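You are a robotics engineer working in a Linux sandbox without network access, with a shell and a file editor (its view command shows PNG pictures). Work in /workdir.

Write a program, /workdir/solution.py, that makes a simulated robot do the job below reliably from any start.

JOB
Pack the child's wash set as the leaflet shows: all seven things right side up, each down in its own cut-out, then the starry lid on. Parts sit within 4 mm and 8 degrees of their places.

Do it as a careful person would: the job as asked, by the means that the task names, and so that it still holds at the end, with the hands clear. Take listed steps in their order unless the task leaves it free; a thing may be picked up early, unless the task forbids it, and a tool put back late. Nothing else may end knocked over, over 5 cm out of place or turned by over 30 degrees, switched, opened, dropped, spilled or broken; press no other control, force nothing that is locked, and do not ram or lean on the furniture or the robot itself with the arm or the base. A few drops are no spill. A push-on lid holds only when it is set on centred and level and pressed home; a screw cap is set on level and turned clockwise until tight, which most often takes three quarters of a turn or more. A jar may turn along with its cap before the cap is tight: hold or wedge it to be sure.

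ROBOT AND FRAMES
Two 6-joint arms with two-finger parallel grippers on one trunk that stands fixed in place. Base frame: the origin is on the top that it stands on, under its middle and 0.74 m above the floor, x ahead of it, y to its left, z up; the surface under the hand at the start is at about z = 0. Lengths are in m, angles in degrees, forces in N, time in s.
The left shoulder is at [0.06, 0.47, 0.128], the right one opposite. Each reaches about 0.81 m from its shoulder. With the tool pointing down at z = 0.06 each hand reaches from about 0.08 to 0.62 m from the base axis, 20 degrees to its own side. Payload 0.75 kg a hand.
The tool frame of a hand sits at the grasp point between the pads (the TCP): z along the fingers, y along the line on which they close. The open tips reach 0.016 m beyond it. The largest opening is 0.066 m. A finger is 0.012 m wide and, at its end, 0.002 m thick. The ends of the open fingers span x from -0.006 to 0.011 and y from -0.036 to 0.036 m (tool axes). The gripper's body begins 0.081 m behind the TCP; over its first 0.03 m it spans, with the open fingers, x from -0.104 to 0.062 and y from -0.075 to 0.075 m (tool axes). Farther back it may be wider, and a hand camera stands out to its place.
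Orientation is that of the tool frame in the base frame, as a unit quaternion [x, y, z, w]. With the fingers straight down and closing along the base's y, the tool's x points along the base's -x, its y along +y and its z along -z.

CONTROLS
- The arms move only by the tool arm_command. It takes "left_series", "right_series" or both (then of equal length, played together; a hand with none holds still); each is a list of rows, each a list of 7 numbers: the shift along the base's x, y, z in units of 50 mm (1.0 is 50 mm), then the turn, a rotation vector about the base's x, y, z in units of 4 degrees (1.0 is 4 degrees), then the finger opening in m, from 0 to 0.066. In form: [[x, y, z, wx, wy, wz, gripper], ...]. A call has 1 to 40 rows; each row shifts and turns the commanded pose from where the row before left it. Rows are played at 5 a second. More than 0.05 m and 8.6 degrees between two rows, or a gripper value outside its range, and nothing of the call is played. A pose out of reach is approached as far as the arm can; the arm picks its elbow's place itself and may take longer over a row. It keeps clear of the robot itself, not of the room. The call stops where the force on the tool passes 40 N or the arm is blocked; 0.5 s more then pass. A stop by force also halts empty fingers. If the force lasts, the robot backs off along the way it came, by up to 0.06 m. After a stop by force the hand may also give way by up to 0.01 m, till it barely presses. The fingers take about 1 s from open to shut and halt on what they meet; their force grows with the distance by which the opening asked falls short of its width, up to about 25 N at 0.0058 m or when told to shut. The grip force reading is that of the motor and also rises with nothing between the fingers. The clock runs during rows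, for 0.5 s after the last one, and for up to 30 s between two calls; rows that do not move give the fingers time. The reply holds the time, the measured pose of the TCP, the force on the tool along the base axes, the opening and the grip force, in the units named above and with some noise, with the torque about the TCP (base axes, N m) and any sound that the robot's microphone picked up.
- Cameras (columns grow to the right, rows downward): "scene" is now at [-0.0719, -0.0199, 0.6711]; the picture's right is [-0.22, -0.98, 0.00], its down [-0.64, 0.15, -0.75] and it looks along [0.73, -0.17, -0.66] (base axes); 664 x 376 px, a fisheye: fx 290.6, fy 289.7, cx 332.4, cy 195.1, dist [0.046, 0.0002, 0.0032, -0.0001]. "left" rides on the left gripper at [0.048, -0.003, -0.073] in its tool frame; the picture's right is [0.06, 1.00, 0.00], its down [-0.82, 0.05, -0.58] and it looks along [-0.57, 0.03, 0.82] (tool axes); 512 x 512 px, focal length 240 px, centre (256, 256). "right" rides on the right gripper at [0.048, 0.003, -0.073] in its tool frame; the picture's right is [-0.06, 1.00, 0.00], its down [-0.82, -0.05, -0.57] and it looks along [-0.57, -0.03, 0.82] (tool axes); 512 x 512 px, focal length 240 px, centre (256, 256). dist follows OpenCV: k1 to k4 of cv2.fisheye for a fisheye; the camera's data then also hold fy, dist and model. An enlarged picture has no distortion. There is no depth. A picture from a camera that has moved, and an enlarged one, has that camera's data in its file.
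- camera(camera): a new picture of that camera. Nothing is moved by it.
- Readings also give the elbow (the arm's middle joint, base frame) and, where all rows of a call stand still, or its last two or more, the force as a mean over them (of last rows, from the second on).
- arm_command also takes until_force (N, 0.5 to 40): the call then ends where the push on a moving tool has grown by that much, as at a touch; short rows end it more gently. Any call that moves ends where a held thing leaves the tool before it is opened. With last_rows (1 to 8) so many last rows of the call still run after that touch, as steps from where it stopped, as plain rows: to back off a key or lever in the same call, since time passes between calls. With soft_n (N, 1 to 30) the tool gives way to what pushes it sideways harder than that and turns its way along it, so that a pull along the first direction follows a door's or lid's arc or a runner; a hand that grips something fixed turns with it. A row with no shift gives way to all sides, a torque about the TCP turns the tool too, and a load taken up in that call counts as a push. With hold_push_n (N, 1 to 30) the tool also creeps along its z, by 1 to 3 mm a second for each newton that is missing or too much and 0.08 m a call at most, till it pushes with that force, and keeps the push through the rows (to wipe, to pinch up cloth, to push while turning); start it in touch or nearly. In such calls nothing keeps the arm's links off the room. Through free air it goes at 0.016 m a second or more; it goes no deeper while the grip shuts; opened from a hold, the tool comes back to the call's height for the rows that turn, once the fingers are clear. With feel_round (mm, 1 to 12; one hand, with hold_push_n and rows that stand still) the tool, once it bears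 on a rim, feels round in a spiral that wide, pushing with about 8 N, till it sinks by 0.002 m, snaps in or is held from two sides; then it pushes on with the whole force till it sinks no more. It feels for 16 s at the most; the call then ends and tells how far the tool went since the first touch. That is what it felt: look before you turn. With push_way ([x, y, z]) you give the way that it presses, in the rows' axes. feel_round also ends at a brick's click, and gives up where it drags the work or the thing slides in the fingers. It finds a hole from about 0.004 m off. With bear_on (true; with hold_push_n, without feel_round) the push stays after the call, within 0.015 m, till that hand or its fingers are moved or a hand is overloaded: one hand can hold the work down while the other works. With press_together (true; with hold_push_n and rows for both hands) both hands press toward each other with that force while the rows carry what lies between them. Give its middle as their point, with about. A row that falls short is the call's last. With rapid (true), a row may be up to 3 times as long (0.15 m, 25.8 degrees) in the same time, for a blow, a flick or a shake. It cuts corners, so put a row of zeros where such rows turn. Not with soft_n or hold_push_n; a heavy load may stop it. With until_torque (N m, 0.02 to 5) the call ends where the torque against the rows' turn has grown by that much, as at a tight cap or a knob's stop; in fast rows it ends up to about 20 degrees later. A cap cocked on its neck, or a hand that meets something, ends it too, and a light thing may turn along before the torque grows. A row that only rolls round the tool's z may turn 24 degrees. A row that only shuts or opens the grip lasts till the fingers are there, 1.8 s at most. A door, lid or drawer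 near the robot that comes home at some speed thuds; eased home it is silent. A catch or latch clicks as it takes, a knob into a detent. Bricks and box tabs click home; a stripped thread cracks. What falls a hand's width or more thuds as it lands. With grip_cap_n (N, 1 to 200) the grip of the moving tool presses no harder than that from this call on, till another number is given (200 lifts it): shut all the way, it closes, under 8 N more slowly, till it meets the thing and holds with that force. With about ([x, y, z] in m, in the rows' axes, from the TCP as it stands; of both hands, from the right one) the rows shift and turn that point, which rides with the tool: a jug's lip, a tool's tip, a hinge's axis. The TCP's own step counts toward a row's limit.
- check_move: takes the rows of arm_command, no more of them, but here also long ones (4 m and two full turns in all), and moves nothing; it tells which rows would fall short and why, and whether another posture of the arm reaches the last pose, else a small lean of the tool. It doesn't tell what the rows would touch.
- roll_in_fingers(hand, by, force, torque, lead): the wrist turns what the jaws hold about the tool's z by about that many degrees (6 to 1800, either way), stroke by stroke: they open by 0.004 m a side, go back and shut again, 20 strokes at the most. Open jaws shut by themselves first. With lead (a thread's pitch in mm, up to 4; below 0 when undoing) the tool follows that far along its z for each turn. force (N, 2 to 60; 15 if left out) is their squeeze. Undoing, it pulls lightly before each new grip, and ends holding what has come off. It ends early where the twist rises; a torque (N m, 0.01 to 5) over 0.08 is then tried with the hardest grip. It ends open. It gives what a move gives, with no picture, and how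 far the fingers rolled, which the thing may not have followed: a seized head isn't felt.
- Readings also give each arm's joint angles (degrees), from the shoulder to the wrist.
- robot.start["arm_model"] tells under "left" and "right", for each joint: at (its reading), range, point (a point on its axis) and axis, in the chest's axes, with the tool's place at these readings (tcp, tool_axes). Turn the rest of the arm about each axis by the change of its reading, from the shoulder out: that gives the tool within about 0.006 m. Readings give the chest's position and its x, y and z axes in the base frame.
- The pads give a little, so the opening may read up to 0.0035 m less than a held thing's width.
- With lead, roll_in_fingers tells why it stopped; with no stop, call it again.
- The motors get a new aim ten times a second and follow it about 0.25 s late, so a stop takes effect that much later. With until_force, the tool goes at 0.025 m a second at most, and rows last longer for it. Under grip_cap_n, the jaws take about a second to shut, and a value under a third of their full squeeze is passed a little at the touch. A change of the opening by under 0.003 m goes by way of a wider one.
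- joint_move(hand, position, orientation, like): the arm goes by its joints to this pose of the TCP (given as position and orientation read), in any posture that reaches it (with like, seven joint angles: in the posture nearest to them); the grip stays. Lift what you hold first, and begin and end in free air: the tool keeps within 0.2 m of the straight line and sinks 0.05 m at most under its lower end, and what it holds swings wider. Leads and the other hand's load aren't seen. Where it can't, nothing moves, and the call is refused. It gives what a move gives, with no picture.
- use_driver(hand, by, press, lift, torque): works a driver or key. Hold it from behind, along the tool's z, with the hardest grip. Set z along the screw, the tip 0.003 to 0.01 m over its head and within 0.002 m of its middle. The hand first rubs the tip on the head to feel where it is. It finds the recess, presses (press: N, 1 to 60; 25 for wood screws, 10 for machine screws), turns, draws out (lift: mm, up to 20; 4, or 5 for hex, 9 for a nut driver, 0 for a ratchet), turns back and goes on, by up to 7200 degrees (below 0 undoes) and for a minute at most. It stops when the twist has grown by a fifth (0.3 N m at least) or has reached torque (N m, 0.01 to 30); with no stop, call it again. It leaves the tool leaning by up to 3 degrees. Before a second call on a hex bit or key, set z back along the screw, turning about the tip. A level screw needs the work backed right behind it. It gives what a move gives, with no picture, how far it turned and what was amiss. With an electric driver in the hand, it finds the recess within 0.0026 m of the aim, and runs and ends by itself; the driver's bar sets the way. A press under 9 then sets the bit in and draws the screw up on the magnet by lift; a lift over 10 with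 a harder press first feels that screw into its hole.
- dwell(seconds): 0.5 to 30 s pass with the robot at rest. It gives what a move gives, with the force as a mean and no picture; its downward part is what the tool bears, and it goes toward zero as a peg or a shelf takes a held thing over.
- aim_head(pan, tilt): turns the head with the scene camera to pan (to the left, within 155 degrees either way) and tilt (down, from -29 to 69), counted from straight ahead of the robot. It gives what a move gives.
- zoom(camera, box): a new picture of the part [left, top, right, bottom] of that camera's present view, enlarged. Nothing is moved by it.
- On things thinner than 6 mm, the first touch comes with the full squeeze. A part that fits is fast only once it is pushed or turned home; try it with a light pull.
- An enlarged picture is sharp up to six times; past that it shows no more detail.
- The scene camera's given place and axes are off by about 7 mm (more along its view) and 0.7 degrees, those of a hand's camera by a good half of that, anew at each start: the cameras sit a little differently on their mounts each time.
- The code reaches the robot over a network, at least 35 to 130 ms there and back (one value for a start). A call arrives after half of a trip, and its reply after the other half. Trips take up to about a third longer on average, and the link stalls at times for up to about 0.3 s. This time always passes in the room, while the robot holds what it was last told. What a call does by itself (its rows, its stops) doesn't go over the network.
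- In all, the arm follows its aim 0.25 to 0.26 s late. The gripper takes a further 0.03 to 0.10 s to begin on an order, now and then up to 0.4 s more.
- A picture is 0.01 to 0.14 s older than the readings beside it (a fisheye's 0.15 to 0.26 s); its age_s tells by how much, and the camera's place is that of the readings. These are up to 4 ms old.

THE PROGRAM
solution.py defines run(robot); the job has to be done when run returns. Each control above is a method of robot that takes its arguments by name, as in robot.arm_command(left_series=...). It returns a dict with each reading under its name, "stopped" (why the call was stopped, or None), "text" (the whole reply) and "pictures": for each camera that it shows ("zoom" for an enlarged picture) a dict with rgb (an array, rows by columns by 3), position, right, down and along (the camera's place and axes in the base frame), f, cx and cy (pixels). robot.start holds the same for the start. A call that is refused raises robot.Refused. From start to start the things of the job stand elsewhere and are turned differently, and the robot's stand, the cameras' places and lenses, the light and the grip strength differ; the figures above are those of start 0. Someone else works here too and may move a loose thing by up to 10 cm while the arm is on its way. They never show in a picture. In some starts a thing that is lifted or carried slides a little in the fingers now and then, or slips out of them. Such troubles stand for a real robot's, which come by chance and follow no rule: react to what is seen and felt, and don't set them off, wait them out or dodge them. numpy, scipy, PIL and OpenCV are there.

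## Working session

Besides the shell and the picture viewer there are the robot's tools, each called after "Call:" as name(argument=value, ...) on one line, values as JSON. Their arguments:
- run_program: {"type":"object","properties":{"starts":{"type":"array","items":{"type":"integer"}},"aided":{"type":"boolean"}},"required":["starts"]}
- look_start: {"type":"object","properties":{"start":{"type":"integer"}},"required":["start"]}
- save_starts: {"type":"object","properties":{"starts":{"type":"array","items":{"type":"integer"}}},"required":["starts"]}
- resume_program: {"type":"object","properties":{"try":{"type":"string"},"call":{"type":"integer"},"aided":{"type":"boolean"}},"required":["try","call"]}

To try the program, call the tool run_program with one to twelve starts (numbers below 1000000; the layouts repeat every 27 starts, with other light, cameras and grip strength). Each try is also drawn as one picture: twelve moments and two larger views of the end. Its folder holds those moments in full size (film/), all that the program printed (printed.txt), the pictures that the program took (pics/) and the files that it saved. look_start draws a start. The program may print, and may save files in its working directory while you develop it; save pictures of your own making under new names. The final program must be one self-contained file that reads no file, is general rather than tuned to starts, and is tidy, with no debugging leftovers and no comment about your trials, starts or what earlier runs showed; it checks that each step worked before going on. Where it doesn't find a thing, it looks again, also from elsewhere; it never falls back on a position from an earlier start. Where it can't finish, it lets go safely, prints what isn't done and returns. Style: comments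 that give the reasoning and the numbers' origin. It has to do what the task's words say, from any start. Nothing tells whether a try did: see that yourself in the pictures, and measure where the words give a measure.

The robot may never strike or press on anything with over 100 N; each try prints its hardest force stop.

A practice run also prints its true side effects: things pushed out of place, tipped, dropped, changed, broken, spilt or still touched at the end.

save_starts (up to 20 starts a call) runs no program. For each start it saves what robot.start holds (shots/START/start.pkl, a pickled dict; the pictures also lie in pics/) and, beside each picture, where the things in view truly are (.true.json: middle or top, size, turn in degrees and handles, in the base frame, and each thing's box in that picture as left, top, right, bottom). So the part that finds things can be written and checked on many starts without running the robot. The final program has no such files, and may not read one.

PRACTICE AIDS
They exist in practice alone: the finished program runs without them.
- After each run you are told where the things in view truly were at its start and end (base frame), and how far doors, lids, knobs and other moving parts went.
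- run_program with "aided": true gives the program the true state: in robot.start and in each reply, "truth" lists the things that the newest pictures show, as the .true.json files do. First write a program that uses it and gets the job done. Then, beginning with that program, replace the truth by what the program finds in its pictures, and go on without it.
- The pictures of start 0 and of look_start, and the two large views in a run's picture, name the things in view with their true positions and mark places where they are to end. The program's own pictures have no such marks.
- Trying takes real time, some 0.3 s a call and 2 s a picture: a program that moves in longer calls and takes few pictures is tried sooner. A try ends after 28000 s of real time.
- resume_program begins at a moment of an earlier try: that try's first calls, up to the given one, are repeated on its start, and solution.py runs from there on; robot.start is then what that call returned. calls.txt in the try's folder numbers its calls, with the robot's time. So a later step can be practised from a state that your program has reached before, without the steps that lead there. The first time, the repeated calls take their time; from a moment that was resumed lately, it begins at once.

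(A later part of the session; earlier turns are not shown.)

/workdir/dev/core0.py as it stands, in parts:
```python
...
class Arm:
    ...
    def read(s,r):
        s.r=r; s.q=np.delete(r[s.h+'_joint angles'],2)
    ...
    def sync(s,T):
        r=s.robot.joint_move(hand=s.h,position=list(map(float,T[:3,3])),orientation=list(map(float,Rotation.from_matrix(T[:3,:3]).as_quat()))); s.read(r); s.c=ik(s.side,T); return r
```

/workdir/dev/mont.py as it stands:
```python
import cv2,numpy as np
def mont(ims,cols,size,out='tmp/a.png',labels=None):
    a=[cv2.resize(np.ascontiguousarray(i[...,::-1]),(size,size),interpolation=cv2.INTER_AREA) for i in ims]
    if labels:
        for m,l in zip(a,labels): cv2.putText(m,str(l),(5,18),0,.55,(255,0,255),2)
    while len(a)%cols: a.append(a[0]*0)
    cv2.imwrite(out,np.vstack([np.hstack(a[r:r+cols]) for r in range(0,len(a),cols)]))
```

View /workdir/tmp/a.png

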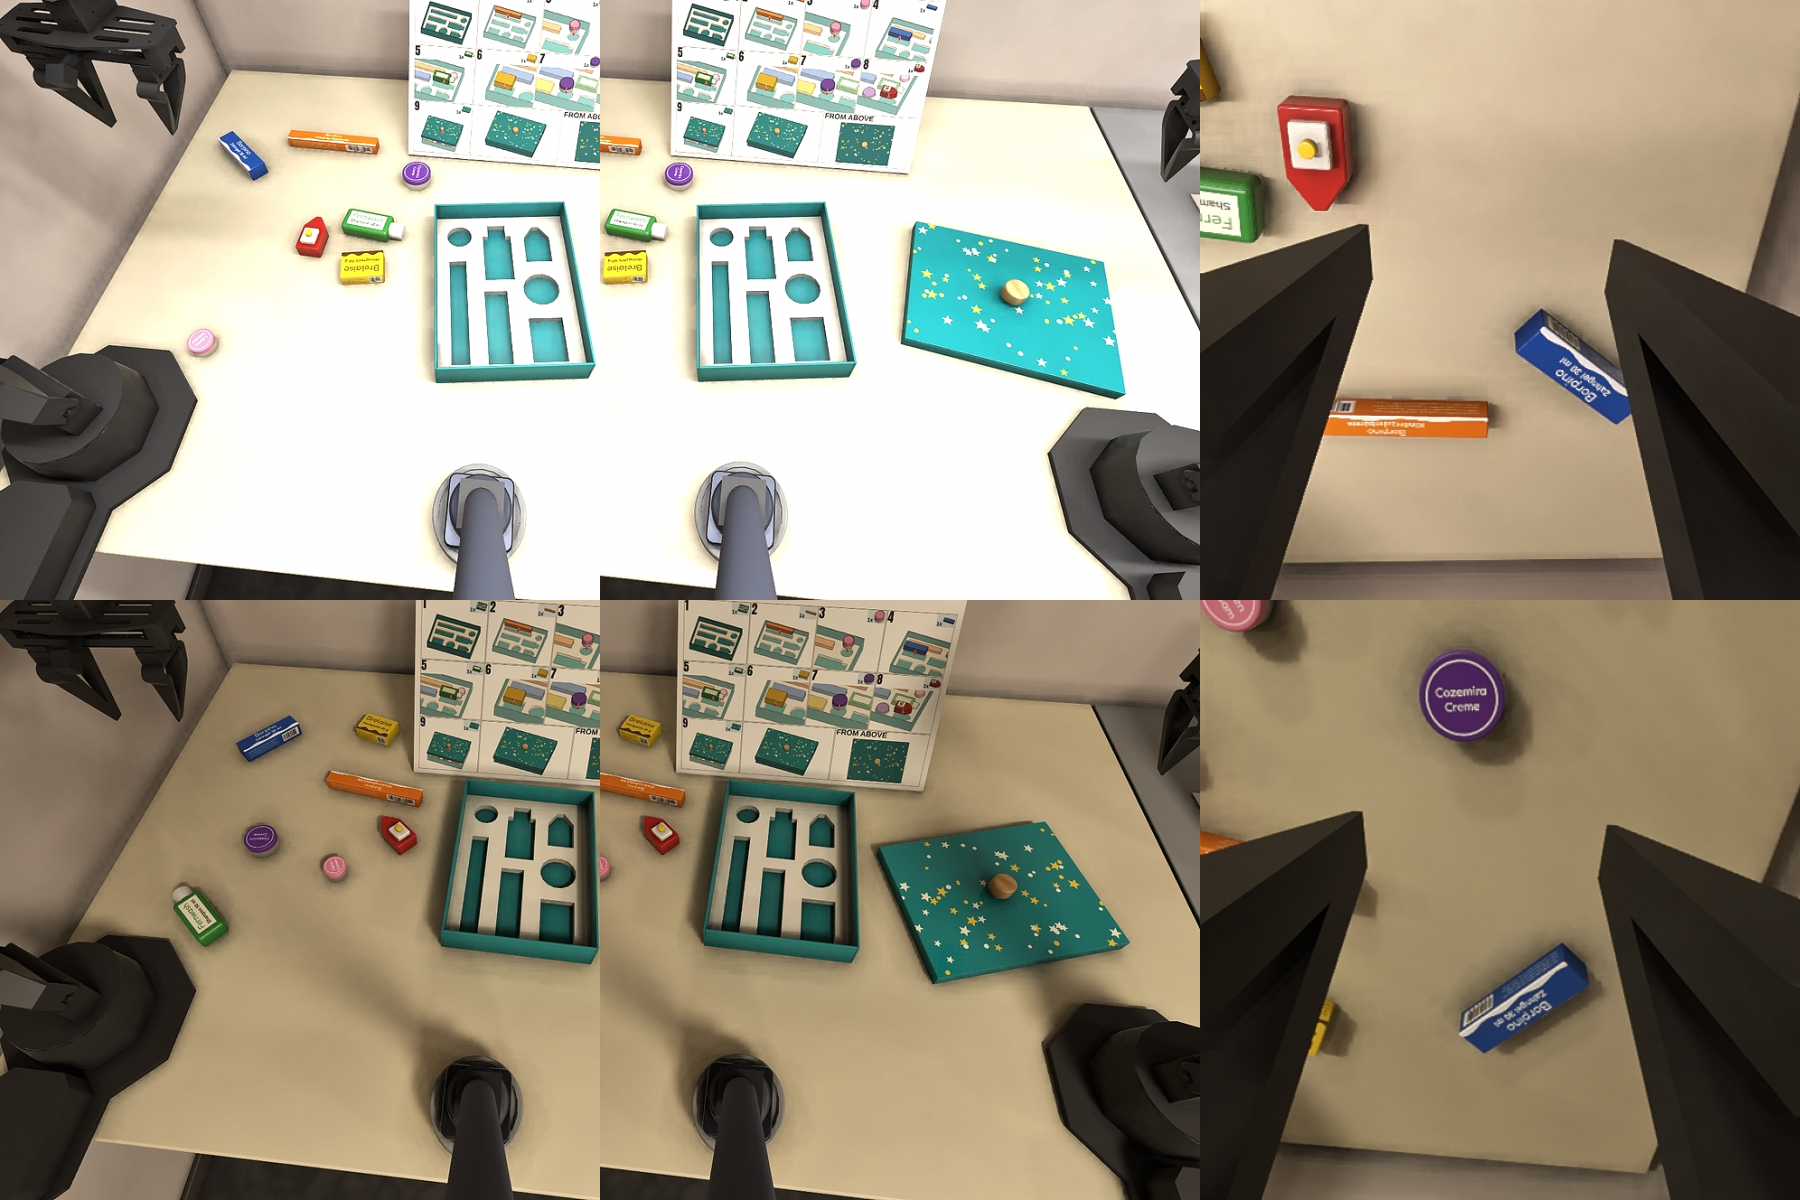

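```bash
cd /workdir; mkdir -p src; cat > src/10_geom.py <<'EOF'
import cv2
import numpy as np
from scipy.spatial.transform import Rotation


# --------------------------------------------------------------------------------------
# Poses: 4 x 4 matrices. Lengths are in mm and angles in degrees throughout.
# --------------------------------------------------------------------------------------

def pose(place=(0, 0, 0), rx=0.0, ry=0.0, rz=0.0):
    """Turned about x, then y, then z, and put at a place."""
    angles = np.radians([rx, ry, rz])
    (ca, cb, cc), (sa, sb, sc) = np.cos(angles), np.sin(angles)
    return np.array([[cc * cb, cc * sb * sa - sc * ca, cc * sb * ca + sc * sa, place[0]],
                     [sc * cb, sc * sb * sa + cc * ca, sc * sb * ca - cc * sa, place[1]],
                     [-sb, cb * sa, cb * ca, place[2]],
                     [0, 0, 0, 1.0]])


def inverse(T):
    back = np.eye(4)
    back[:3, :3] = T[:3, :3].T
    back[:3, 3] = -T[:3, :3].T @ T[:3, 3]
    return back


def apply(T, points):
    return np.asarray(points) @ T[:3, :3].T + T[:3, 3]


def shifted(T, by):
    moved = T.copy()
    moved[:3, 3] += by
    return moved


def from_step(step):
    """The pose for a step of six numbers: shift, then rotation vector."""
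    T = np.eye(4)
    T[:3, :3] = cv2.Rodrigues(np.radians(step[3:6]))[0]
    T[:3, 3] = step[:3]
    return T


def to_step(T):
    return np.r_[T[:3, 3], Rotation.from_matrix(T[:3, :3]).as_rotvec(degrees=True)]


def yaw_of(T):
    return np.degrees(np.arctan2(T[1, 0], T[0, 0]))


def tilt_of(T):
    return np.degrees(np.arccos(np.clip(T[2, 2], -1, 1)))


def wrap(angle):
    return (angle + 180) % 360 - 180


def unit(v):
    return v / (np.linalg.norm(v, axis=-1, keepdims=True) + 1e-12)


def rectangle(length, width, x=0.0, y=0.0):
    return np.array([[-1, -1], [1, -1], [1, 1], [-1, 1]]) * [length / 2, width / 2] + [x, y]


def circle(diameter, x=0.0, y=0.0, sides=32):
    """A polygon whose flats lie on the circle."""
    a = (np.arange(sides) + 0.5) * 2 * np.pi / sides
    return np.c_[np.cos(a), np.sin(a)] * diameter / 2 / np.cos(np.pi / sides) + [x, y]


def mirrored(half):
    """The outline of which the half with y < 0 is given, from -x to +x."""
    half = np.array(half, float)
    return np.vstack([half, half[::-1] * [1, -1]])


def at_height(outline, z):
    return np.c_[outline, np.full(len(outline), float(z))]


def side_normals(outline):
    """Outward normals of the sides of an anticlockwise outline."""
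    along = unit(np.roll(outline, -1, 0) - outline)
    return np.c_[along[:, 1], -along[:, 0]]


def grown(outline, by):
    after = side_normals(outline)
    before = np.roll(after, 1, 0)
    return outline + by * (after + before) / (1 + (after * before).sum(1))[:, None]


def sample_lines(starts, ends, spacing):
    """Points spread over straight lines, their directions, and the line that each is on."""
    counts = np.maximum(1, (np.linalg.norm(ends - starts, axis=1) / spacing).astype(int))
    line = np.repeat(np.arange(len(starts)), counts)
    part = np.concatenate([(np.arange(n) + 1) / (n + 1) for n in counts])[:, None]
    return starts[line] + (ends - starts)[line] * part, unit(ends - starts)[line], line
EOF
cat > src/20_shapes.py <<'EOF'


# --------------------------------------------------------------------------------------
# Shapes. Each is known to the cameras by the borders of its own colour. A border is given
# as points, the directions along it, and the directions in which the colour ends.
# --------------------------------------------------------------------------------------

class Solid:
    """An upright convex prism with rounded edges, in the thing's colour or not."""

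    def __init__(self, outline, low, high, rounding=0.0, coloured=True, spacing=2.5):
        self.outline, self.low, self.high = outline, low, high
        self.rounding, self.coloured = rounding, coloured
        self.corners = np.vstack([at_height(outline, low), at_height(outline, high)])
        core, n = grown(outline, -rounding), len(outline)
        foot, top = at_height(core, low + rounding), at_height(core, high - rounding)
        self.normals = np.vstack([at_height(side_normals(outline), 0), [0, 0, -1], [0, 0, 1]])
        self.offsets = np.r_[(self.normals[:n, :2] * outline).sum(1), -low, high]
        side = np.arange(n)
        faces = np.c_[np.r_[side, side, side], np.r_[[n] * n, [n + 1] * n, np.roll(side, 1)]]
        self.points, self.along, line = sample_lines(
            np.vstack([foot, top, foot]),
            np.vstack([np.roll(foot, -1, 0), np.roll(top, -1, 0), top]), spacing)
        self.faces = faces[line]

    def silhouette(self, eye):
        """The edges between a face that the eye sees and one that it doesn't."""
        seen = (self.normals @ eye > self.offsets - self.rounding)[self.faces]
        on = seen[:, 0] != seen[:, 1]
        points, along = self.points[on], self.along[on]
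        out = unit(np.cross(along, points - eye))
        out *= np.sign((out * self.normals[self.faces[on]].sum(1)).sum(1))[:, None]
        return points + self.rounding * out, along, out

    def covers(self, points, eye, margin=0.0):
        """Which of the points lie behind this solid as the eye sees them."""
        start = points @ self.normals.T - self.offsets - margin
        rate = (eye - points) @ self.normals.T
        cut = -start / np.where(abs(rate) < 1e-9, 1e-9, rate)
        enter = np.where(rate < 0, cut, 0).max(1)
        leave = np.where(rate >= 0, cut, 1).min(1)
        return np.maximum(enter, 0) < np.minimum(leave, 1)


def flat_border(outline, z, spacing, closed=True):
    """The border along a level outline that has the colour on its left."""
    corners = at_height(outline, z)
    count = len(corners) - (not closed)
    points, along, _ = sample_lines(corners[:count], np.roll(corners, -1, 0)[:count], spacing)
    return points, along, np.cross(along, [0, 0, 1.0])


def joined(borders):
    return tuple(np.vstack(column) for column in zip(*borders))


def some(border, keep):
    return tuple(column[keep] for column in border)


class Thing:
    """A thing made of solids, with its origin under its middle and its length along x.

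    prints: borders on its top. blanks: (outline, z) of areas there that lack its colour.
    plain: a test for the points of its silhouette that do show the colour's border.
    """

    def __init__(self, name, colour, solids, prints=(), blanks=(), plain=None, turns=1):
        self.name, self.colour, self.solids = name, colour, solids
        self.prints, self.blanks, self.plain = list(prints), blanks, plain
        self.turns = turns          # how often in a full turn it fits its place; 0 if round
        self.corners = np.vstack([solid.corners for solid in solids])
        self.top = max(solid.high for solid in solids if solid.coloured)
        self.radius = np.linalg.norm(self.corners[:, :2], axis=1).max()

    def borders(self, eye):
        found = []
        for solid in self.solids:
            border = solid.silhouette(eye)
            if solid.coloured:
                if self.plain:
                    border = some(border, self.plain(border[0]))
                for other in self.solids:
                    if other is not solid:
                        border = some(border, ~other.covers(border[0], eye, -0.3))
                found.append(border)
            else:                   # a pale part shows where it stands before the colour
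                beyond = eye + (border[0] + 2 * border[2] - eye) * 3
                backed = self.solids[0].covers(beyond, eye)
                backed &= ~self.solids[0].covers(border[0], eye, 0.5)
                for other in self.solids[1:]:
                    if other is not solid:
                        backed &= ~other.covers(beyond, eye)
                found.append(some((border[0], border[1], -border[2]), backed))
        if eye[2] > self.top + 10:
            found += self.prints
        return joined(found)

    def patches(self, eye):
        """Convex patches, back to front, that make its picture: (corners, coloured)."""
        solids = sorted(self.solids, key=lambda s: -np.linalg.norm(s.corners.mean(0) - eye))
        patches = [(solid.corners, solid.coloured) for solid in solids]
        if eye[2] > self.top + 10:
            patches += [(at_height(outline, z), False) for outline, z in self.blanks]
        return patches
EOF
cat > src/30_vision.py <<'EOF'


# --------------------------------------------------------------------------------------
# Seeing
# --------------------------------------------------------------------------------------

# Hue, its half range, and the usual saturation, once the beige table is made neutral.
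COLOURS = {'red': (2, 15, 0.7), 'orange': (28, 14, 0.7), 'yellow': (52, 15, 0.75),
           'green': (120, 45, 0.5), 'teal': (191, 20, 0.62), 'blue': (225, 18, 0.68),
           'purple': (264, 22, 0.58), 'pink': (320, 28, 0.26)}
EDGE_NOISE = 0.8    # px for one point; one alone is good to 0.2, but neighbours err alike


def camera_pose(data):
    T = np.eye(4)
    u, _, vt = np.linalg.svd(np.array([data['right'], data['down'], data['along']]).T)
    T[:3, :3] = u @ vt
    T[:3, 3] = 1000 * np.asarray(data['position'])
    return T


class Picture:
    """A pinhole picture, the place it was taken from, and what is known to hide parts of it."""

    def __init__(self, data, place, gain):
        self.rgb = data['rgb'].astype(np.float32) * np.float32(gain)
        self.place, self.f = place, data['f']
        self.centre = np.array([data['cx'], data['cy']]) - 0.5
        self.size = np.array(self.rgb.shape[1::-1])
        self.hidden = np.zeros(self.rgb.shape[:2], np.uint8)
        self.hsv = cv2.cvtColor(self.rgb, cv2.COLOR_RGB2HSV)
        self.maps = {}

    def project(self, points):
        local = apply(inverse(self.place), points)
        return local[..., :2] / np.maximum(local[..., 2:], 1.0) * self.f + self.centre

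    def on_plane(self, pixels, z):
        rays = np.c_[(np.atleast_2d(pixels) - self.centre) / self.f, np.ones(len(pixels))]
        rays = rays @ self.place[:3, :3].T
        eye = self.place[:3, 3]
        return eye + rays * ((z - eye[2]) / np.minimum(rays[:, 2], -0.05))[:, None]

    def colour(self, name):
        """How strongly each pixel has the colour: 0 for none, about 1 for the usual."""
        if name not in self.maps:
            hue, saturation, value = cv2.split(self.hsv)
            if name == 'dark':
                strength = np.clip(1.5 - value / (0.55 * np.percentile(value, 85)), 0, 1)
            else:
                middle, spread, usual = COLOURS[name]
                near = np.clip(2.5 - 2 * abs(wrap(hue - middle)) / spread, 0, 1)
                chroma = saturation * value / (value + 12)      # black has no hue to trust
                strength = near * np.maximum(chroma - 0.04, 0) / usual
            self.maps[name] = strength.astype(np.float32)
        return self.maps[name]

    def cover(self, points, margin=3):
        """A mask of the convex body with these corners."""
        mask = np.zeros_like(self.hidden)
        hull = cv2.convexHull(np.clip(self.project(points), -9000, 9000).astype(np.int32))
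        cv2.fillConvexPoly(mask, hull, 1)
        if margin:
            cv2.polylines(mask, [hull], True, 1, 2 * margin)
        return mask


def pick_pixels(image, pixels, outside=0.0):
    pixels = pixels.astype(np.float32)
    return cv2.remap(image, pixels[..., 0], pixels[..., 1], cv2.INTER_LINEAR,
                     borderMode=cv2.BORDER_CONSTANT, borderValue=outside)


def find_borders(picture, colour, pixels, normals, reach):
    """Looks along each normal for the end of the colour: (offsets in px, which were found)."""
    width = int(np.clip(reach, 4, 12))                  # of the two windows, in half pixels
    offsets = np.arange(-2 * reach - width - 5, 2 * reach + width + 6) / 2
    lines = pixels[:, None] + offsets[:, None] * normals[:, None]
    aside = normals[:, None, ::-1] * [1, -1]
    strength = sum(pick_pixels(picture.colour(colour), lines + k * aside) for k in (-1, 0, 1)) / 3
    total = np.cumsum(strength, 1)
    at = np.arange(width + 5, len(offsets) - width - 5)
    inside = (total[:, at - 2] - total[:, at - 2 - width]) / width
    outside = (total[:, at + 1 + width] - total[:, at + 1]) / width
    step = (inside - outside) / (inside + 0.25)         # relative, as glare pales the colour
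    best = np.argmax(step - 0.2 * abs(offsets[at]) / reach, 1)
    rows = np.arange(len(best))
    found = step[rows, best] > 0.4
    # The colour's strength isn't linear in the pixels, so the fine place comes from the
    # steepest change between the two sides' own colours.
    near = at[best][:, None] + np.arange(-5, 6)
    rgb = sum(pick_pixels(picture.rgb, lines[rows[:, None], near] + k * aside) for k in (-1, 0, 1))
    change = rgb[:, -2] - rgb[:, 1]
    slope = ((rgb[:, 2:] - rgb[:, :-2]) * change[:, None]).sum(2)
    peak = slope.max(1)
    found &= peak > 0.3 * (change ** 2).sum(1)          # the rim of a glare is soft
    weight = np.maximum(slope - 0.4 * peak[:, None], 0) + 1e-6
    return (weight * offsets[near[:, 1:-1]]).sum(1) / weight.sum(1), found


class Fit:
    """A fitted pose, its uncertainty in its own axes, and how well the picture bears it out."""

    def __init__(self, place, covariance, hits, share):
        self.place, self.covariance, self.hits, self.share = place, covariance, hits, share


def fit(shape, picture, guess, spread, reaches=(10, 6, 4, 3, 3), hidden=None, start=None):
    """Moves a shape till its borders lie on the picture's. spread: how far off the guess may be."""
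    hidden = picture.hidden if hidden is None else picture.hidden | hidden
    stiffness = np.zeros((7, 7))
    spread = np.asarray(spread, float)
    stiffness[:6, :6] = np.linalg.inv(spread) if spread.ndim == 2 else np.diag(spread ** -2)
    stiffness[6, 6] = 0.3 ** -2         # the seventh unknown: px by which the colour spreads
    place, bloom = guess if start is None else start, 0.0
    for reach in reaches:
        view = inverse(picture.place) @ place
        points, along, out = shape.borders(inverse(view)[:3, 3])
        pixels = picture.project(apply(place, points))
        normals = unit(picture.project(apply(place, points + 0.1 * along)) - pixels)[:, ::-1] * [1, -1]
        outward = picture.project(apply(place, points + 0.1 * out)) - pixels
        normals *= np.sign((normals * outward).sum(1))[:, None]
        shown = ((pixels > 6) & (pixels < picture.size - 7)).all(1) & (apply(view, points)[:, 2] > 15)
        shown[shown] = hidden[tuple(pixels[shown].round().astype(int).T[::-1])] == 0
        if shown.sum() < 8:
            return Fit(guess, np.linalg.inv(stiffness)[:6, :6], 0, 0.0)
        points, pixels, normals = points[shown], pixels[shown], normals[shown]
        offsets, found = find_borders(picture, shape.colour, pixels, normals, reach)
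        seen = pixels + offsets[:, None] * normals
        for scale in (reach / 2, reach / 3, reach / 5):
            view = inverse(picture.place) @ place
            local = apply(view, points)
            flat = local[:, :2] / local[:, 2:]
            miss = ((seen - flat * picture.f - picture.centre) * normals).sum(1) - bloom
            pull = (np.c_[normals, -(normals * flat).sum(1)] * picture.f / local[:, 2:]) @ view[:3, :3]
            slopes = np.c_[pull, np.radians(np.cross(points, pull)), np.ones(len(pull))]
            weight = found / (1 + (miss / scale) ** 2) ** 2 / max(EDGE_NOISE, scale) ** 2
            information = slopes.T @ (slopes * weight[:, None]) + stiffness
            strain = np.r_[to_step(inverse(guess) @ place), bloom]
            step = np.linalg.solve(information, slopes.T @ (weight * miss) - stiffness @ strain)
            place, bloom = place @ from_step(step), bloom + step[6]
    hits = found & (abs(miss - slopes @ step) < 1.0)
    if getattr(picture, 'draw', None) is not None: picture.draw.append((pixels, seen, found, hits, bloom, miss - slopes @ step, points))  #DBG
    return Fit(place, np.linalg.inv(information)[:6, :6], int(hits.sum()), hits.mean())


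def match(shape, picture, near, reach, yaws, hidden=None):
    """Slides and turns a shape over a level plane: [(score up to 1, pose)], the best first.

    near gives its height and lie. The picture is first redrawn as seen from straight above,
    so that one template serves for every place.
    """
    cell = max(1.5, shape.radius / 55)
    middle = apply(near, shape.corners.mean(0))
    level, eye = apply(near, shape.corners)[:, 2].max() - shape.corners[:, 2].max() + shape.top, picture.place[:3, 3]
    half = int((shape.radius + 35) / cell)
    span = np.arange(-half - int(reach / cell), half + int(reach / cell) + 1) * cell
    grid = np.stack(np.broadcast_arrays(middle[0] + span, middle[1] + span[:, None], level), -1)
    known = 1 - (picture.hidden if hidden is None else picture.hidden | hidden)
    above = pick_pixels(known * np.clip(picture.colour(shape.colour) * 5 - 1.6, -1, 1), picture.project(grid))
    results = []
    for yaw in yaws:
        place = pose(middle, rz=yaw) @ shifted(near, -middle)
        coloured, body = np.zeros((2, 2 * half + 1, 2 * half + 1), np.uint8)
        for corners, has_colour in shape.patches(apply(inverse(place), eye)):
            rays = apply(place, corners) - eye
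            flat = (eye + rays * (level - eye[2]) / rays[:, 2:] - middle)[:, :2] / cell + half
            hull = cv2.convexHull((flat * 16).astype(np.int32))
            cv2.fillConvexPoly(coloured, hull, int(has_colour), shift=4)
            cv2.fillConvexPoly(body, hull, 1, shift=4)
        bare = cv2.dilate(body, np.ones((7, 7), np.uint8)) - coloured
        template = np.float32(coloured / max(coloured.sum(), 1) - bare / bare.sum()) / 2
        _, score, _, at = cv2.minMaxLoc(cv2.matchTemplate(above, template, cv2.TM_CCORR))
        results.append((score, shifted(place, [span[at[0] + half], span[at[1] + half], 0])))
    return sorted(results, key=lambda result: -result[0])
EOF
cat > src/25_models.py <<'EOF'


class Box:
    """The box: 266 x 201 x 48 with 3 mm walls; its insert lies between 5 and 15 mm up."""

    name, colour, turns = 'box', 'teal', 1
    FLOOR, INSERT, RIM = 5.0, 15.0, 48.0
    OUTER, INNER = rectangle(266, 201), rectangle(260, 195)

    def __init__(self, cut_outs):
        self.cut_outs = cut_outs        # name: outline, for those that are still empty
        self.solids = [Solid(self.OUTER, 0, self.RIM, spacing=5)]
        self.corners, self.top, self.radius = self.solids[0].corners, self.INSERT, 167.0
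        self.lips = {name: (flat_border(outline, self.INSERT, 3), flat_border(outline, self.FLOOR, 3))
                     for name, outline in cut_outs.items()}
        self.seam = flat_border(self.INNER[::-1], self.INSERT, 5)
        self.rim = flat_border(self.INNER[::-1], self.RIM, 5)

    def borders(self, eye):
        def passes(border, z, outline):
            """Whether the line of sight to each point is inside the outline at that height."""
            points = border[0]
            crossing = points + (eye - points) * (z - points[:, 2:]) / (eye[2] - points[:, 2:])
            outline = outline.astype(np.float32)
            return np.array([cv2.pointPolygonTest(outline, (x, y), True) > 0.7 for x, y, _ in crossing])

        # A cut-out's teal floor ends at the lip on the near side, at the wall's foot on the far.
        within = [self.seam]
        for name, outline in self.cut_outs.items():
            lip, foot = self.lips[name]
            within += [some(lip, passes(lip, self.FLOOR, outline)),
                       some(foot, passes(foot, self.INSERT, outline))]
        within = joined(within)
        return joined([some(within, passes(within, self.RIM, self.INNER)),
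                       some(self.rim, passes(self.rim, self.INSERT, grown(self.INNER, -2))),
                       self.solids[0].silhouette(eye)])

    def patches(self, eye):
        patches = [(self.corners, True), (at_height(self.INNER, self.INSERT), False)]
        patches += [(at_height(grown(outline, -2), 10), True) for outline in self.cut_outs.values()]
        for corner, following in zip(self.OUTER, np.roll(self.OUTER, -1, 0)):
            wall = np.array([corner, following])
            patches.append((np.vstack([at_height(wall, self.INSERT), at_height(wall, self.RIM)]), True))
        return patches


CUT_OUTS = {'toothbrush carton': rectangle(163, 25, -33, 67), 'balm tin': circle(37, 94, 63, 16),
            'tooth gel carton': rectangle(111, 33, -60, 14),
            'shampoo': mirrored([(-49.5, -21.5), (29.5, -21.5), (29.5, -13.5), (49.5, -13.5)]) + [64, 6],
            'soap carton': rectangle(65, 47, -82, -52), 'cream tin': circle(51, -3, -52, 16),
            'bath boat': mirrored([(-32.5, -19.5), (11.5, -19.5), (32.5, -4.8)]) + [77, -55]}
EOF
cat > dev/lib.py <<'EOF'
import glob,pickle,sys,time
for f in sorted(glob.glob('/workdir/src/[1-8]*.py')): exec(compile(open(f).read(),f,'exec'))
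np.set_printoptions(precision=2,suppress=True,linewidth=200)
sys.path.insert(0,'/workdir/dev')
from mont import mont
def overlay(p,scale=1):
    im=cv2.resize(np.clip(p.rgb,0,255).astype('u1'),None,fx=scale,fy=scale)
    for px,seen,found,hits,*_ in p.draw:
        for a,b,f,h in zip(px,seen,found,hits):
            q=tuple((((b if h else a)+.5)*scale*16-8).astype(int).tolist())
            cv2.circle(im,q,20,(0,255,0) if h else (255,0,0) if f else (0,0,255),-1,cv2.LINE_AA,4)
    return im
EOF
cat > tmp/t1.py <<'EOF'
exec(open('dev/lib.py').read())
import core0
box=Box(CUT_OUTS); out={}
for s in (1,16,25,20):
    T,log=pickle.load(open(f'runs/008_start{s}/log.pkl','rb'))
    t=T['wash set box']; B=pose(np.r_[t['centre'][:2],0]*1e3,rz=t['yaw'])
    g=np.array([.92,1,1.22])
    p=Picture(log[2][4],camera_pose(log[2][4]),g); t0=time.time()
    m=match(box,p,pose(B[:3,3]),40,range(0,360,5)); t1=time.time(); F=fit(box,p,m[0][1],[10,10,10,2,2,3]); 
    print(s,'scene',round(m[0][0],2),F.hits,round(F.share,2),to_step(inverse(B)@F.place),np.sqrt(np.diag(F.covariance)),round(t1-t0,2),round(time.time()-t1,2))
    for tag,h,r,c,d in log:
        if tag!='box': continue
        p=Picture(d,camera_pose(d),g); side=1 if h=='left' else -1
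        p.hidden=cv2.dilate(((p.rgb.max(2)<70)&(p.colour('teal')<.2)).astype('u1'),np.ones((5,5))); p.hidden[:190]=0
        m=match(box,p,B,35,range(-9,10,3)); F=fit(box,p,m[0][1],[15,15,15,5,5,5],(25,18,12,8,5,3,3))
        Tr=np.eye(4); Tr[:3,:3]=Rotation.from_quat(r[h+'_orientation']).as_matrix(); Tr[:3,3]=np.array(r[h+'_position'])*1e3
        Tt=B@inverse(F.place)@Tr; q=np.delete(r[h+'_joint angles'],2)
        out.setdefault((s,h),[]).append((q,Tr,Tt,F.share,c))
        print(' ',h[0],'%.2f %3d %.2f'%(m[0][0],F.hits,F.share),q.round(0),'dp',(Tt-Tr)[:3,3].round(1),'rot',to_step(Tt@inverse(Tr))[3:].round(1))
pickle.dump(out,open('tmp/cal.pkl','wb'))
EOF
python3 tmp/t1.py
```

```text
1 scene 0.81 605 0.83 [-1.8248 -5.0201  1.396  -0.1406 -0.2522 -0.1043] [0.2887 0.0999 0.4902 0.1487 0.1144 0.0513] 0.29 0.07
  l 0.60 452 0.82 [64. 26. 70. -1. 85. -0.] dp [1.8 4.3 3.6] rot [ 0.3 -0.7 -3.6]
  l 0.73 657 0.91 [ 60.  -4.  94.   8.  73. -26.] dp [2.5 4.9 2.5] rot [ 0.8 -1.7 -3.3]
  l 0.24 222 0.91 [53. 27. 72. -1. 82. 48.] dp [-1.6  2.9  2.9] rot [ 0.5 -0.7 -3.7]
  l 0.30 241 0.74 [ 76.  26.  76.   0.  79. -49.] dp [4.3 2.1 4.1] rot [ 0.3 -0.7 -3.8]
  l 0.60 399 0.72 [  67.   19.   80.   -7.   71. -146.] dp [ 2.1 -2.3  4.4] rot [ 1.1 -1.4 -3.6]
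  l 0.49 383 0.88 [64. 20. 87. -1. 43. -0.] dp [-0.3  3.8  1.8] rot [ 1.  -1.9 -3.7]
  l 0.57 378 0.86 [ 64. -22. 130.  -1.  52.   0.] dp [2.5 5.5 3.6] rot [ 1.  -1.4 -3.9]
  l 0.46 381 0.81 [64. 23. 72. -1. 88. 99.] dp [-1.4  1.1  3.1] rot [ 0.2 -0.9 -3.6]
  r 0.59 542 0.90 [62. 19. 81. -0. 82.  0.] dp [-0.3  5.3 -0.6] rot [-0.5 -3.2  0.9]
  r 0.63 727 0.96 [ 66. -10. 101.  -8.  73.  25.] dp [2.  5.8 2.6] rot [-0.1 -3.1  0.4]
  r 0.43 485 0.99 [ 50.  21.  84.  -0.  77. -72.] dp [-0.1  3.5 -0.8] rot [-1.1 -2.4  1.1]
  r 0.44 177 0.29 [75. 20. 85.  0. 76. 73.] dp [26.4  9.2  1.3] rot [-0.3 -0.1  1.4]
  r 0.57 414 0.87 [ 59.  12.  90.   9.  67. 143.] dp [-0.   3.9 -1.2] rot [-1.4 -2.7  1. ]
  r 0.46 444 0.98 [62. 14. 96.  0. 41.  0.] dp [-4.4  7.9  0.6] rot [-0.2 -2.6  1.5]
  r 0.50 457 0.93 [ 62. -28. 135.  -0.  54.   0.] dp [1.4 4.6 1.8] rot [-0.3 -2.8  1.4]
  r 0.49 405 0.93 [  63.   15.   84.    0.   82. -100.] dp [0.2 4.6 0.3] rot [-0.8 -2.5  0.8]
16 scene 0.76 579 0.92 [ 3.1806 -3.5621  6.6634  0.04    0.0596 -1.1397] [0.3149 0.0861 0.4667 0.1358 0.0913 0.0515] 0.33 0.1
  l 0.41 352 0.90 [63. 34. 55. -0. 92.  1.] dp [-1.5  1.   5.2] rot [-2.4  1.1  2.8]
  l 0.42 525 0.84 [ 59.   2.  86.   8.  75. -24.] dp [-1.6 -0.1  7.7] rot [-2.1  1.7  2.9]
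  l 0.18 214 0.85 [52. 34. 61.  0. 86. 48.] dp [-3.6  2.   5.4] rot [-2.1  0.9  3.1]
  l 0.21 195 0.87 [ 74.  33.  64.  -0.  84. -48.] dp [-1.3 -2.9  6.5] rot [-2.1  1.6  3.1]
  l 0.39 355 0.86 [  66.   25.   72.   -8.   73. -144.] dp [-4.8 -3.5  5.9] rot [-2.5  1.8  2.8]
  l 0.37 329 0.83 [63. 26. 77. -0. 47. -0.] dp [1.  3.  7.4] rot [-2.6  2.1  3. ]
  l 0.38 157 0.79 [ 62. -15. 124.   0.  52.  -0.] dp [-3.5  0.3  5.3] rot [-2.3  1.7  3.4]
  l 0.39 338 0.86 [ 62.  29.  62.  -0.  90. 100.] dp [-5.7  0.4  5.3] rot [-2.1  1.4  2.9]
  r 0.43 308 0.87 [58. 18. 82.  0. 82.  0.] dp [-3.2  0.8  6.2] rot [ 1.3  0.9 -2. ]
  r 0.54 542 0.96 [ 62. -12. 102.  -8.  73.  25.] dp [-6.1 -0.6  6.7] rot [ 1.3  1.6 -1.6]
  r 0.28 376 1.00 [ 46.  19.  87.  -0.  76. -72.] dp [-0.4  2.5  7. ] rot [ 2.   0.4 -2.1]
  r 0.54 200 0.92 [71. 19. 88. -0. 75. 73.] dp [-4.8 -0.3  6.9] rot [ 0.6  2.  -2.2]
  r 0.38 401 0.90 [ 55.  11.  93.   9.  66. 143.] dp [-3.9  0.5  8.3] rot [ 2.1  2.  -2. ]
  r 0.40 415 0.96 [58. 13. 98. -0. 40.  1.] dp [-2.3 -3.4  6.6] rot [ 1.5  1.5 -2.5]
  r 0.49 241 0.91 [ 59. -30. 136.  -0.  55.   1.] dp [-3.4 -1.7  7.1] rot [ 1.5  1.4 -2.3]
  r 0.33 347 0.87 [  59.   14.   86.   -0.   81. -100.] dp [-3.1  3.4  7.1] rot [ 2.  1. -2.]
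25 scene 0.73 778 0.94 [ 4.1746 -5.0837 -5.1699  0.152  -0.7295 -0.4746] [0.0887 0.2833 0.4022 0.0798 0.1225 0.0756] 0.33 0.11
  l 0.49 385 0.85 [58. 30. 63.  0. 88.  0.] dp [-12.9  -1.3   6.6] rot [ 1.5 -1.9  1.1]
  l 0.64 566 0.89 [ 55.  -1.  90.   8.  74. -24.] dp [-15.1   0.2   3.7] rot [ 1.9 -1.6  1.2]
  l 0.27 264 0.94 [47. 30. 68.  0. 83. 48.] dp [-11.1  -3.9   7.1] rot [ 1.9 -1.5  0.8]
  l 0.16 217 0.98 [ 70.  30.  70.   0.  82. -48.] dp [-7.2  0.5  6.7] rot [ 1.6 -1.7  0.9]
  l 0.48 406 0.92 [  62.   22.   77.   -8.   71. -144.] dp [-3.   1.6  8.3] rot [ 2.5 -1.8  1. ]
  l 0.48 423 0.94 [58. 23. 82. -0. 46. -0.] dp [-14.7   1.2   2.8] rot [ 1.6 -1.7  0.3]
  l 0.47 265 0.80 [ 58. -19. 127.   0.  52.   0.] dp [-18.   -3.8   3.9] rot [ 1.4 -1.8  0.2]
  l 0.40 366 0.90 [ 58.  25.  69.   0.  87. 100.] dp [-5.8 -8.   6.2] rot [ 2.1 -2.3  1. ]
  r 0.65 623 0.92 [57. 28. 67.  0. 87.  0.] dp [ -0.3 -11.2   1.2] rot [-0.4  4.   2.4]
  r 0.54 711 0.91 [61. -2. 93. -8. 73. 24.] dp [  3.2 -13.3  -2.2] rot [-0.9  3.7  2.3]
  r 0.49 453 0.87 [ 46.  29.  71.  -0.  81. -71.] dp [ 0.7 -3.2  0.4] rot [-0.   3.9  2.2]
  r 0.40 506 0.95 [69. 28. 73.  0. 81. 71.] dp [ -2.2 -17.1   2.7] rot [-1.   3.9  2.3]
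  r 0.47 335 0.85 [ 54.  20.  80.   8.  70. 144.] dp [-5.1 -9.9  0.9] rot [-0.   3.6  2.7]
  r 0.49 502 0.98 [57. 22. 85.  0. 44.  1.] dp [ 2.4 -9.3 -2.7] rot [-0.8  3.4  1.8]
  r 0.46 645 0.93 [ 58. -20. 129.   0.  52.   0.] dp [  6.  -12.1  -0.7] rot [-0.7  3.6  1.8]
  r 0.44 274 0.70 [  57.   24.   72.    0.   86. -100.] dp [-2.1 -6.5  1.3] rot [-0.7  3.8  2.4]
20 scene 0.76 651 0.91 [ 6.1939 -9.2348 -9.1155  0.0905  0.1984 -0.5344] [0.2283 0.0745 0.3944 0.1431 0.0891 0.0487] 0.39 0.12
  l 0.61 498 0.80 [68. 27. 69. -0. 85.  0.] dp [ 0.2 -2.7  0.7] rot [-1.2  0.3  2.7]
  l 0.68 667 0.84 [ 64.  -4.  94.   8.  74. -25.] dp [ 0.1 -4.1  3.3] rot [-1.2  1.   2.7]
  l 0.24 201 0.80 [56. 27. 74.  0. 80. 47.] dp [-1.5  1.  -0. ] rot [-1.1 -0.   2.8]
  l 0.28 259 0.90 [ 80.  26.  77.   0.  79. -47.] dp [-2.2 -6.7  0.8] rot [-1.2  0.5  2.8]
  l 0.57 401 0.74 [  72.   18.   83.   -9.   69. -144.] dp [-6.2 -4.4  0.8] rot [-1.7  0.9  2.6]
  l 0.44 362 0.88 [68. 19. 88. -0. 44. -1.] dp [ 1.4 -2.4  3.2] rot [-1.6  1.3  2.6]
  l 0.56 435 0.83 [ 68. -21. 130.   0.  52.  -0.] dp [-1.5 -3.9  2. ] rot [-1.4  0.8  2.9]
  l 0.51 368 0.73 [ 69.  22.  72.  -2.  87. 100.] dp [-3.9  1.1  0.6] rot [-1.2  0.4  2.7]
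  r 0.63 600 0.93 [65. 14. 89. -0. 79.  0.] dp [-1.1  4.  -0. ] rot [0.2 0.1 4.6]
  r 0.75 737 0.91 [ 70. -16. 106.  -8.  73.  26.] dp [-0.5  3.6  1.9] rot [-0.7 -1.   4.7]
  r 0.62 611 0.96 [ 52.  15.  92.  -0.  74. -73.] dp [-2.5  2.6  0.7] rot [-0.3  0.1  4.6]
  r 0.69 645 0.93 [79. 15. 93.  0. 74. 73.] dp [ 1.2  1.5 -0.3] rot [ 0.5 -0.3  4.6]
  r 0.54 457 0.84 [ 61.   6.  98.  10.  64. 142.] dp [ 0.5 -1.7 -0.6] rot [ 0.1 -2.   4.3]
  r 0.49 474 0.96 [ 65.   9. 103.   0.  39.   0.] dp [-1.5  2.8  1.4] rot [-0.7 -1.9  4.4]
  r 0.64 526 0.82 [ 65. -36. 139.  -0.  57.  -0.] dp [0.5 1.  3.2] rot [-0.4 -1.2  4.7]
  r 0.46 405 0.89 [  66.    9.   93.   -0.   79. -100.] dp [-3.6  1.   0.1] rot [-0.6 -0.2  4.7]
```

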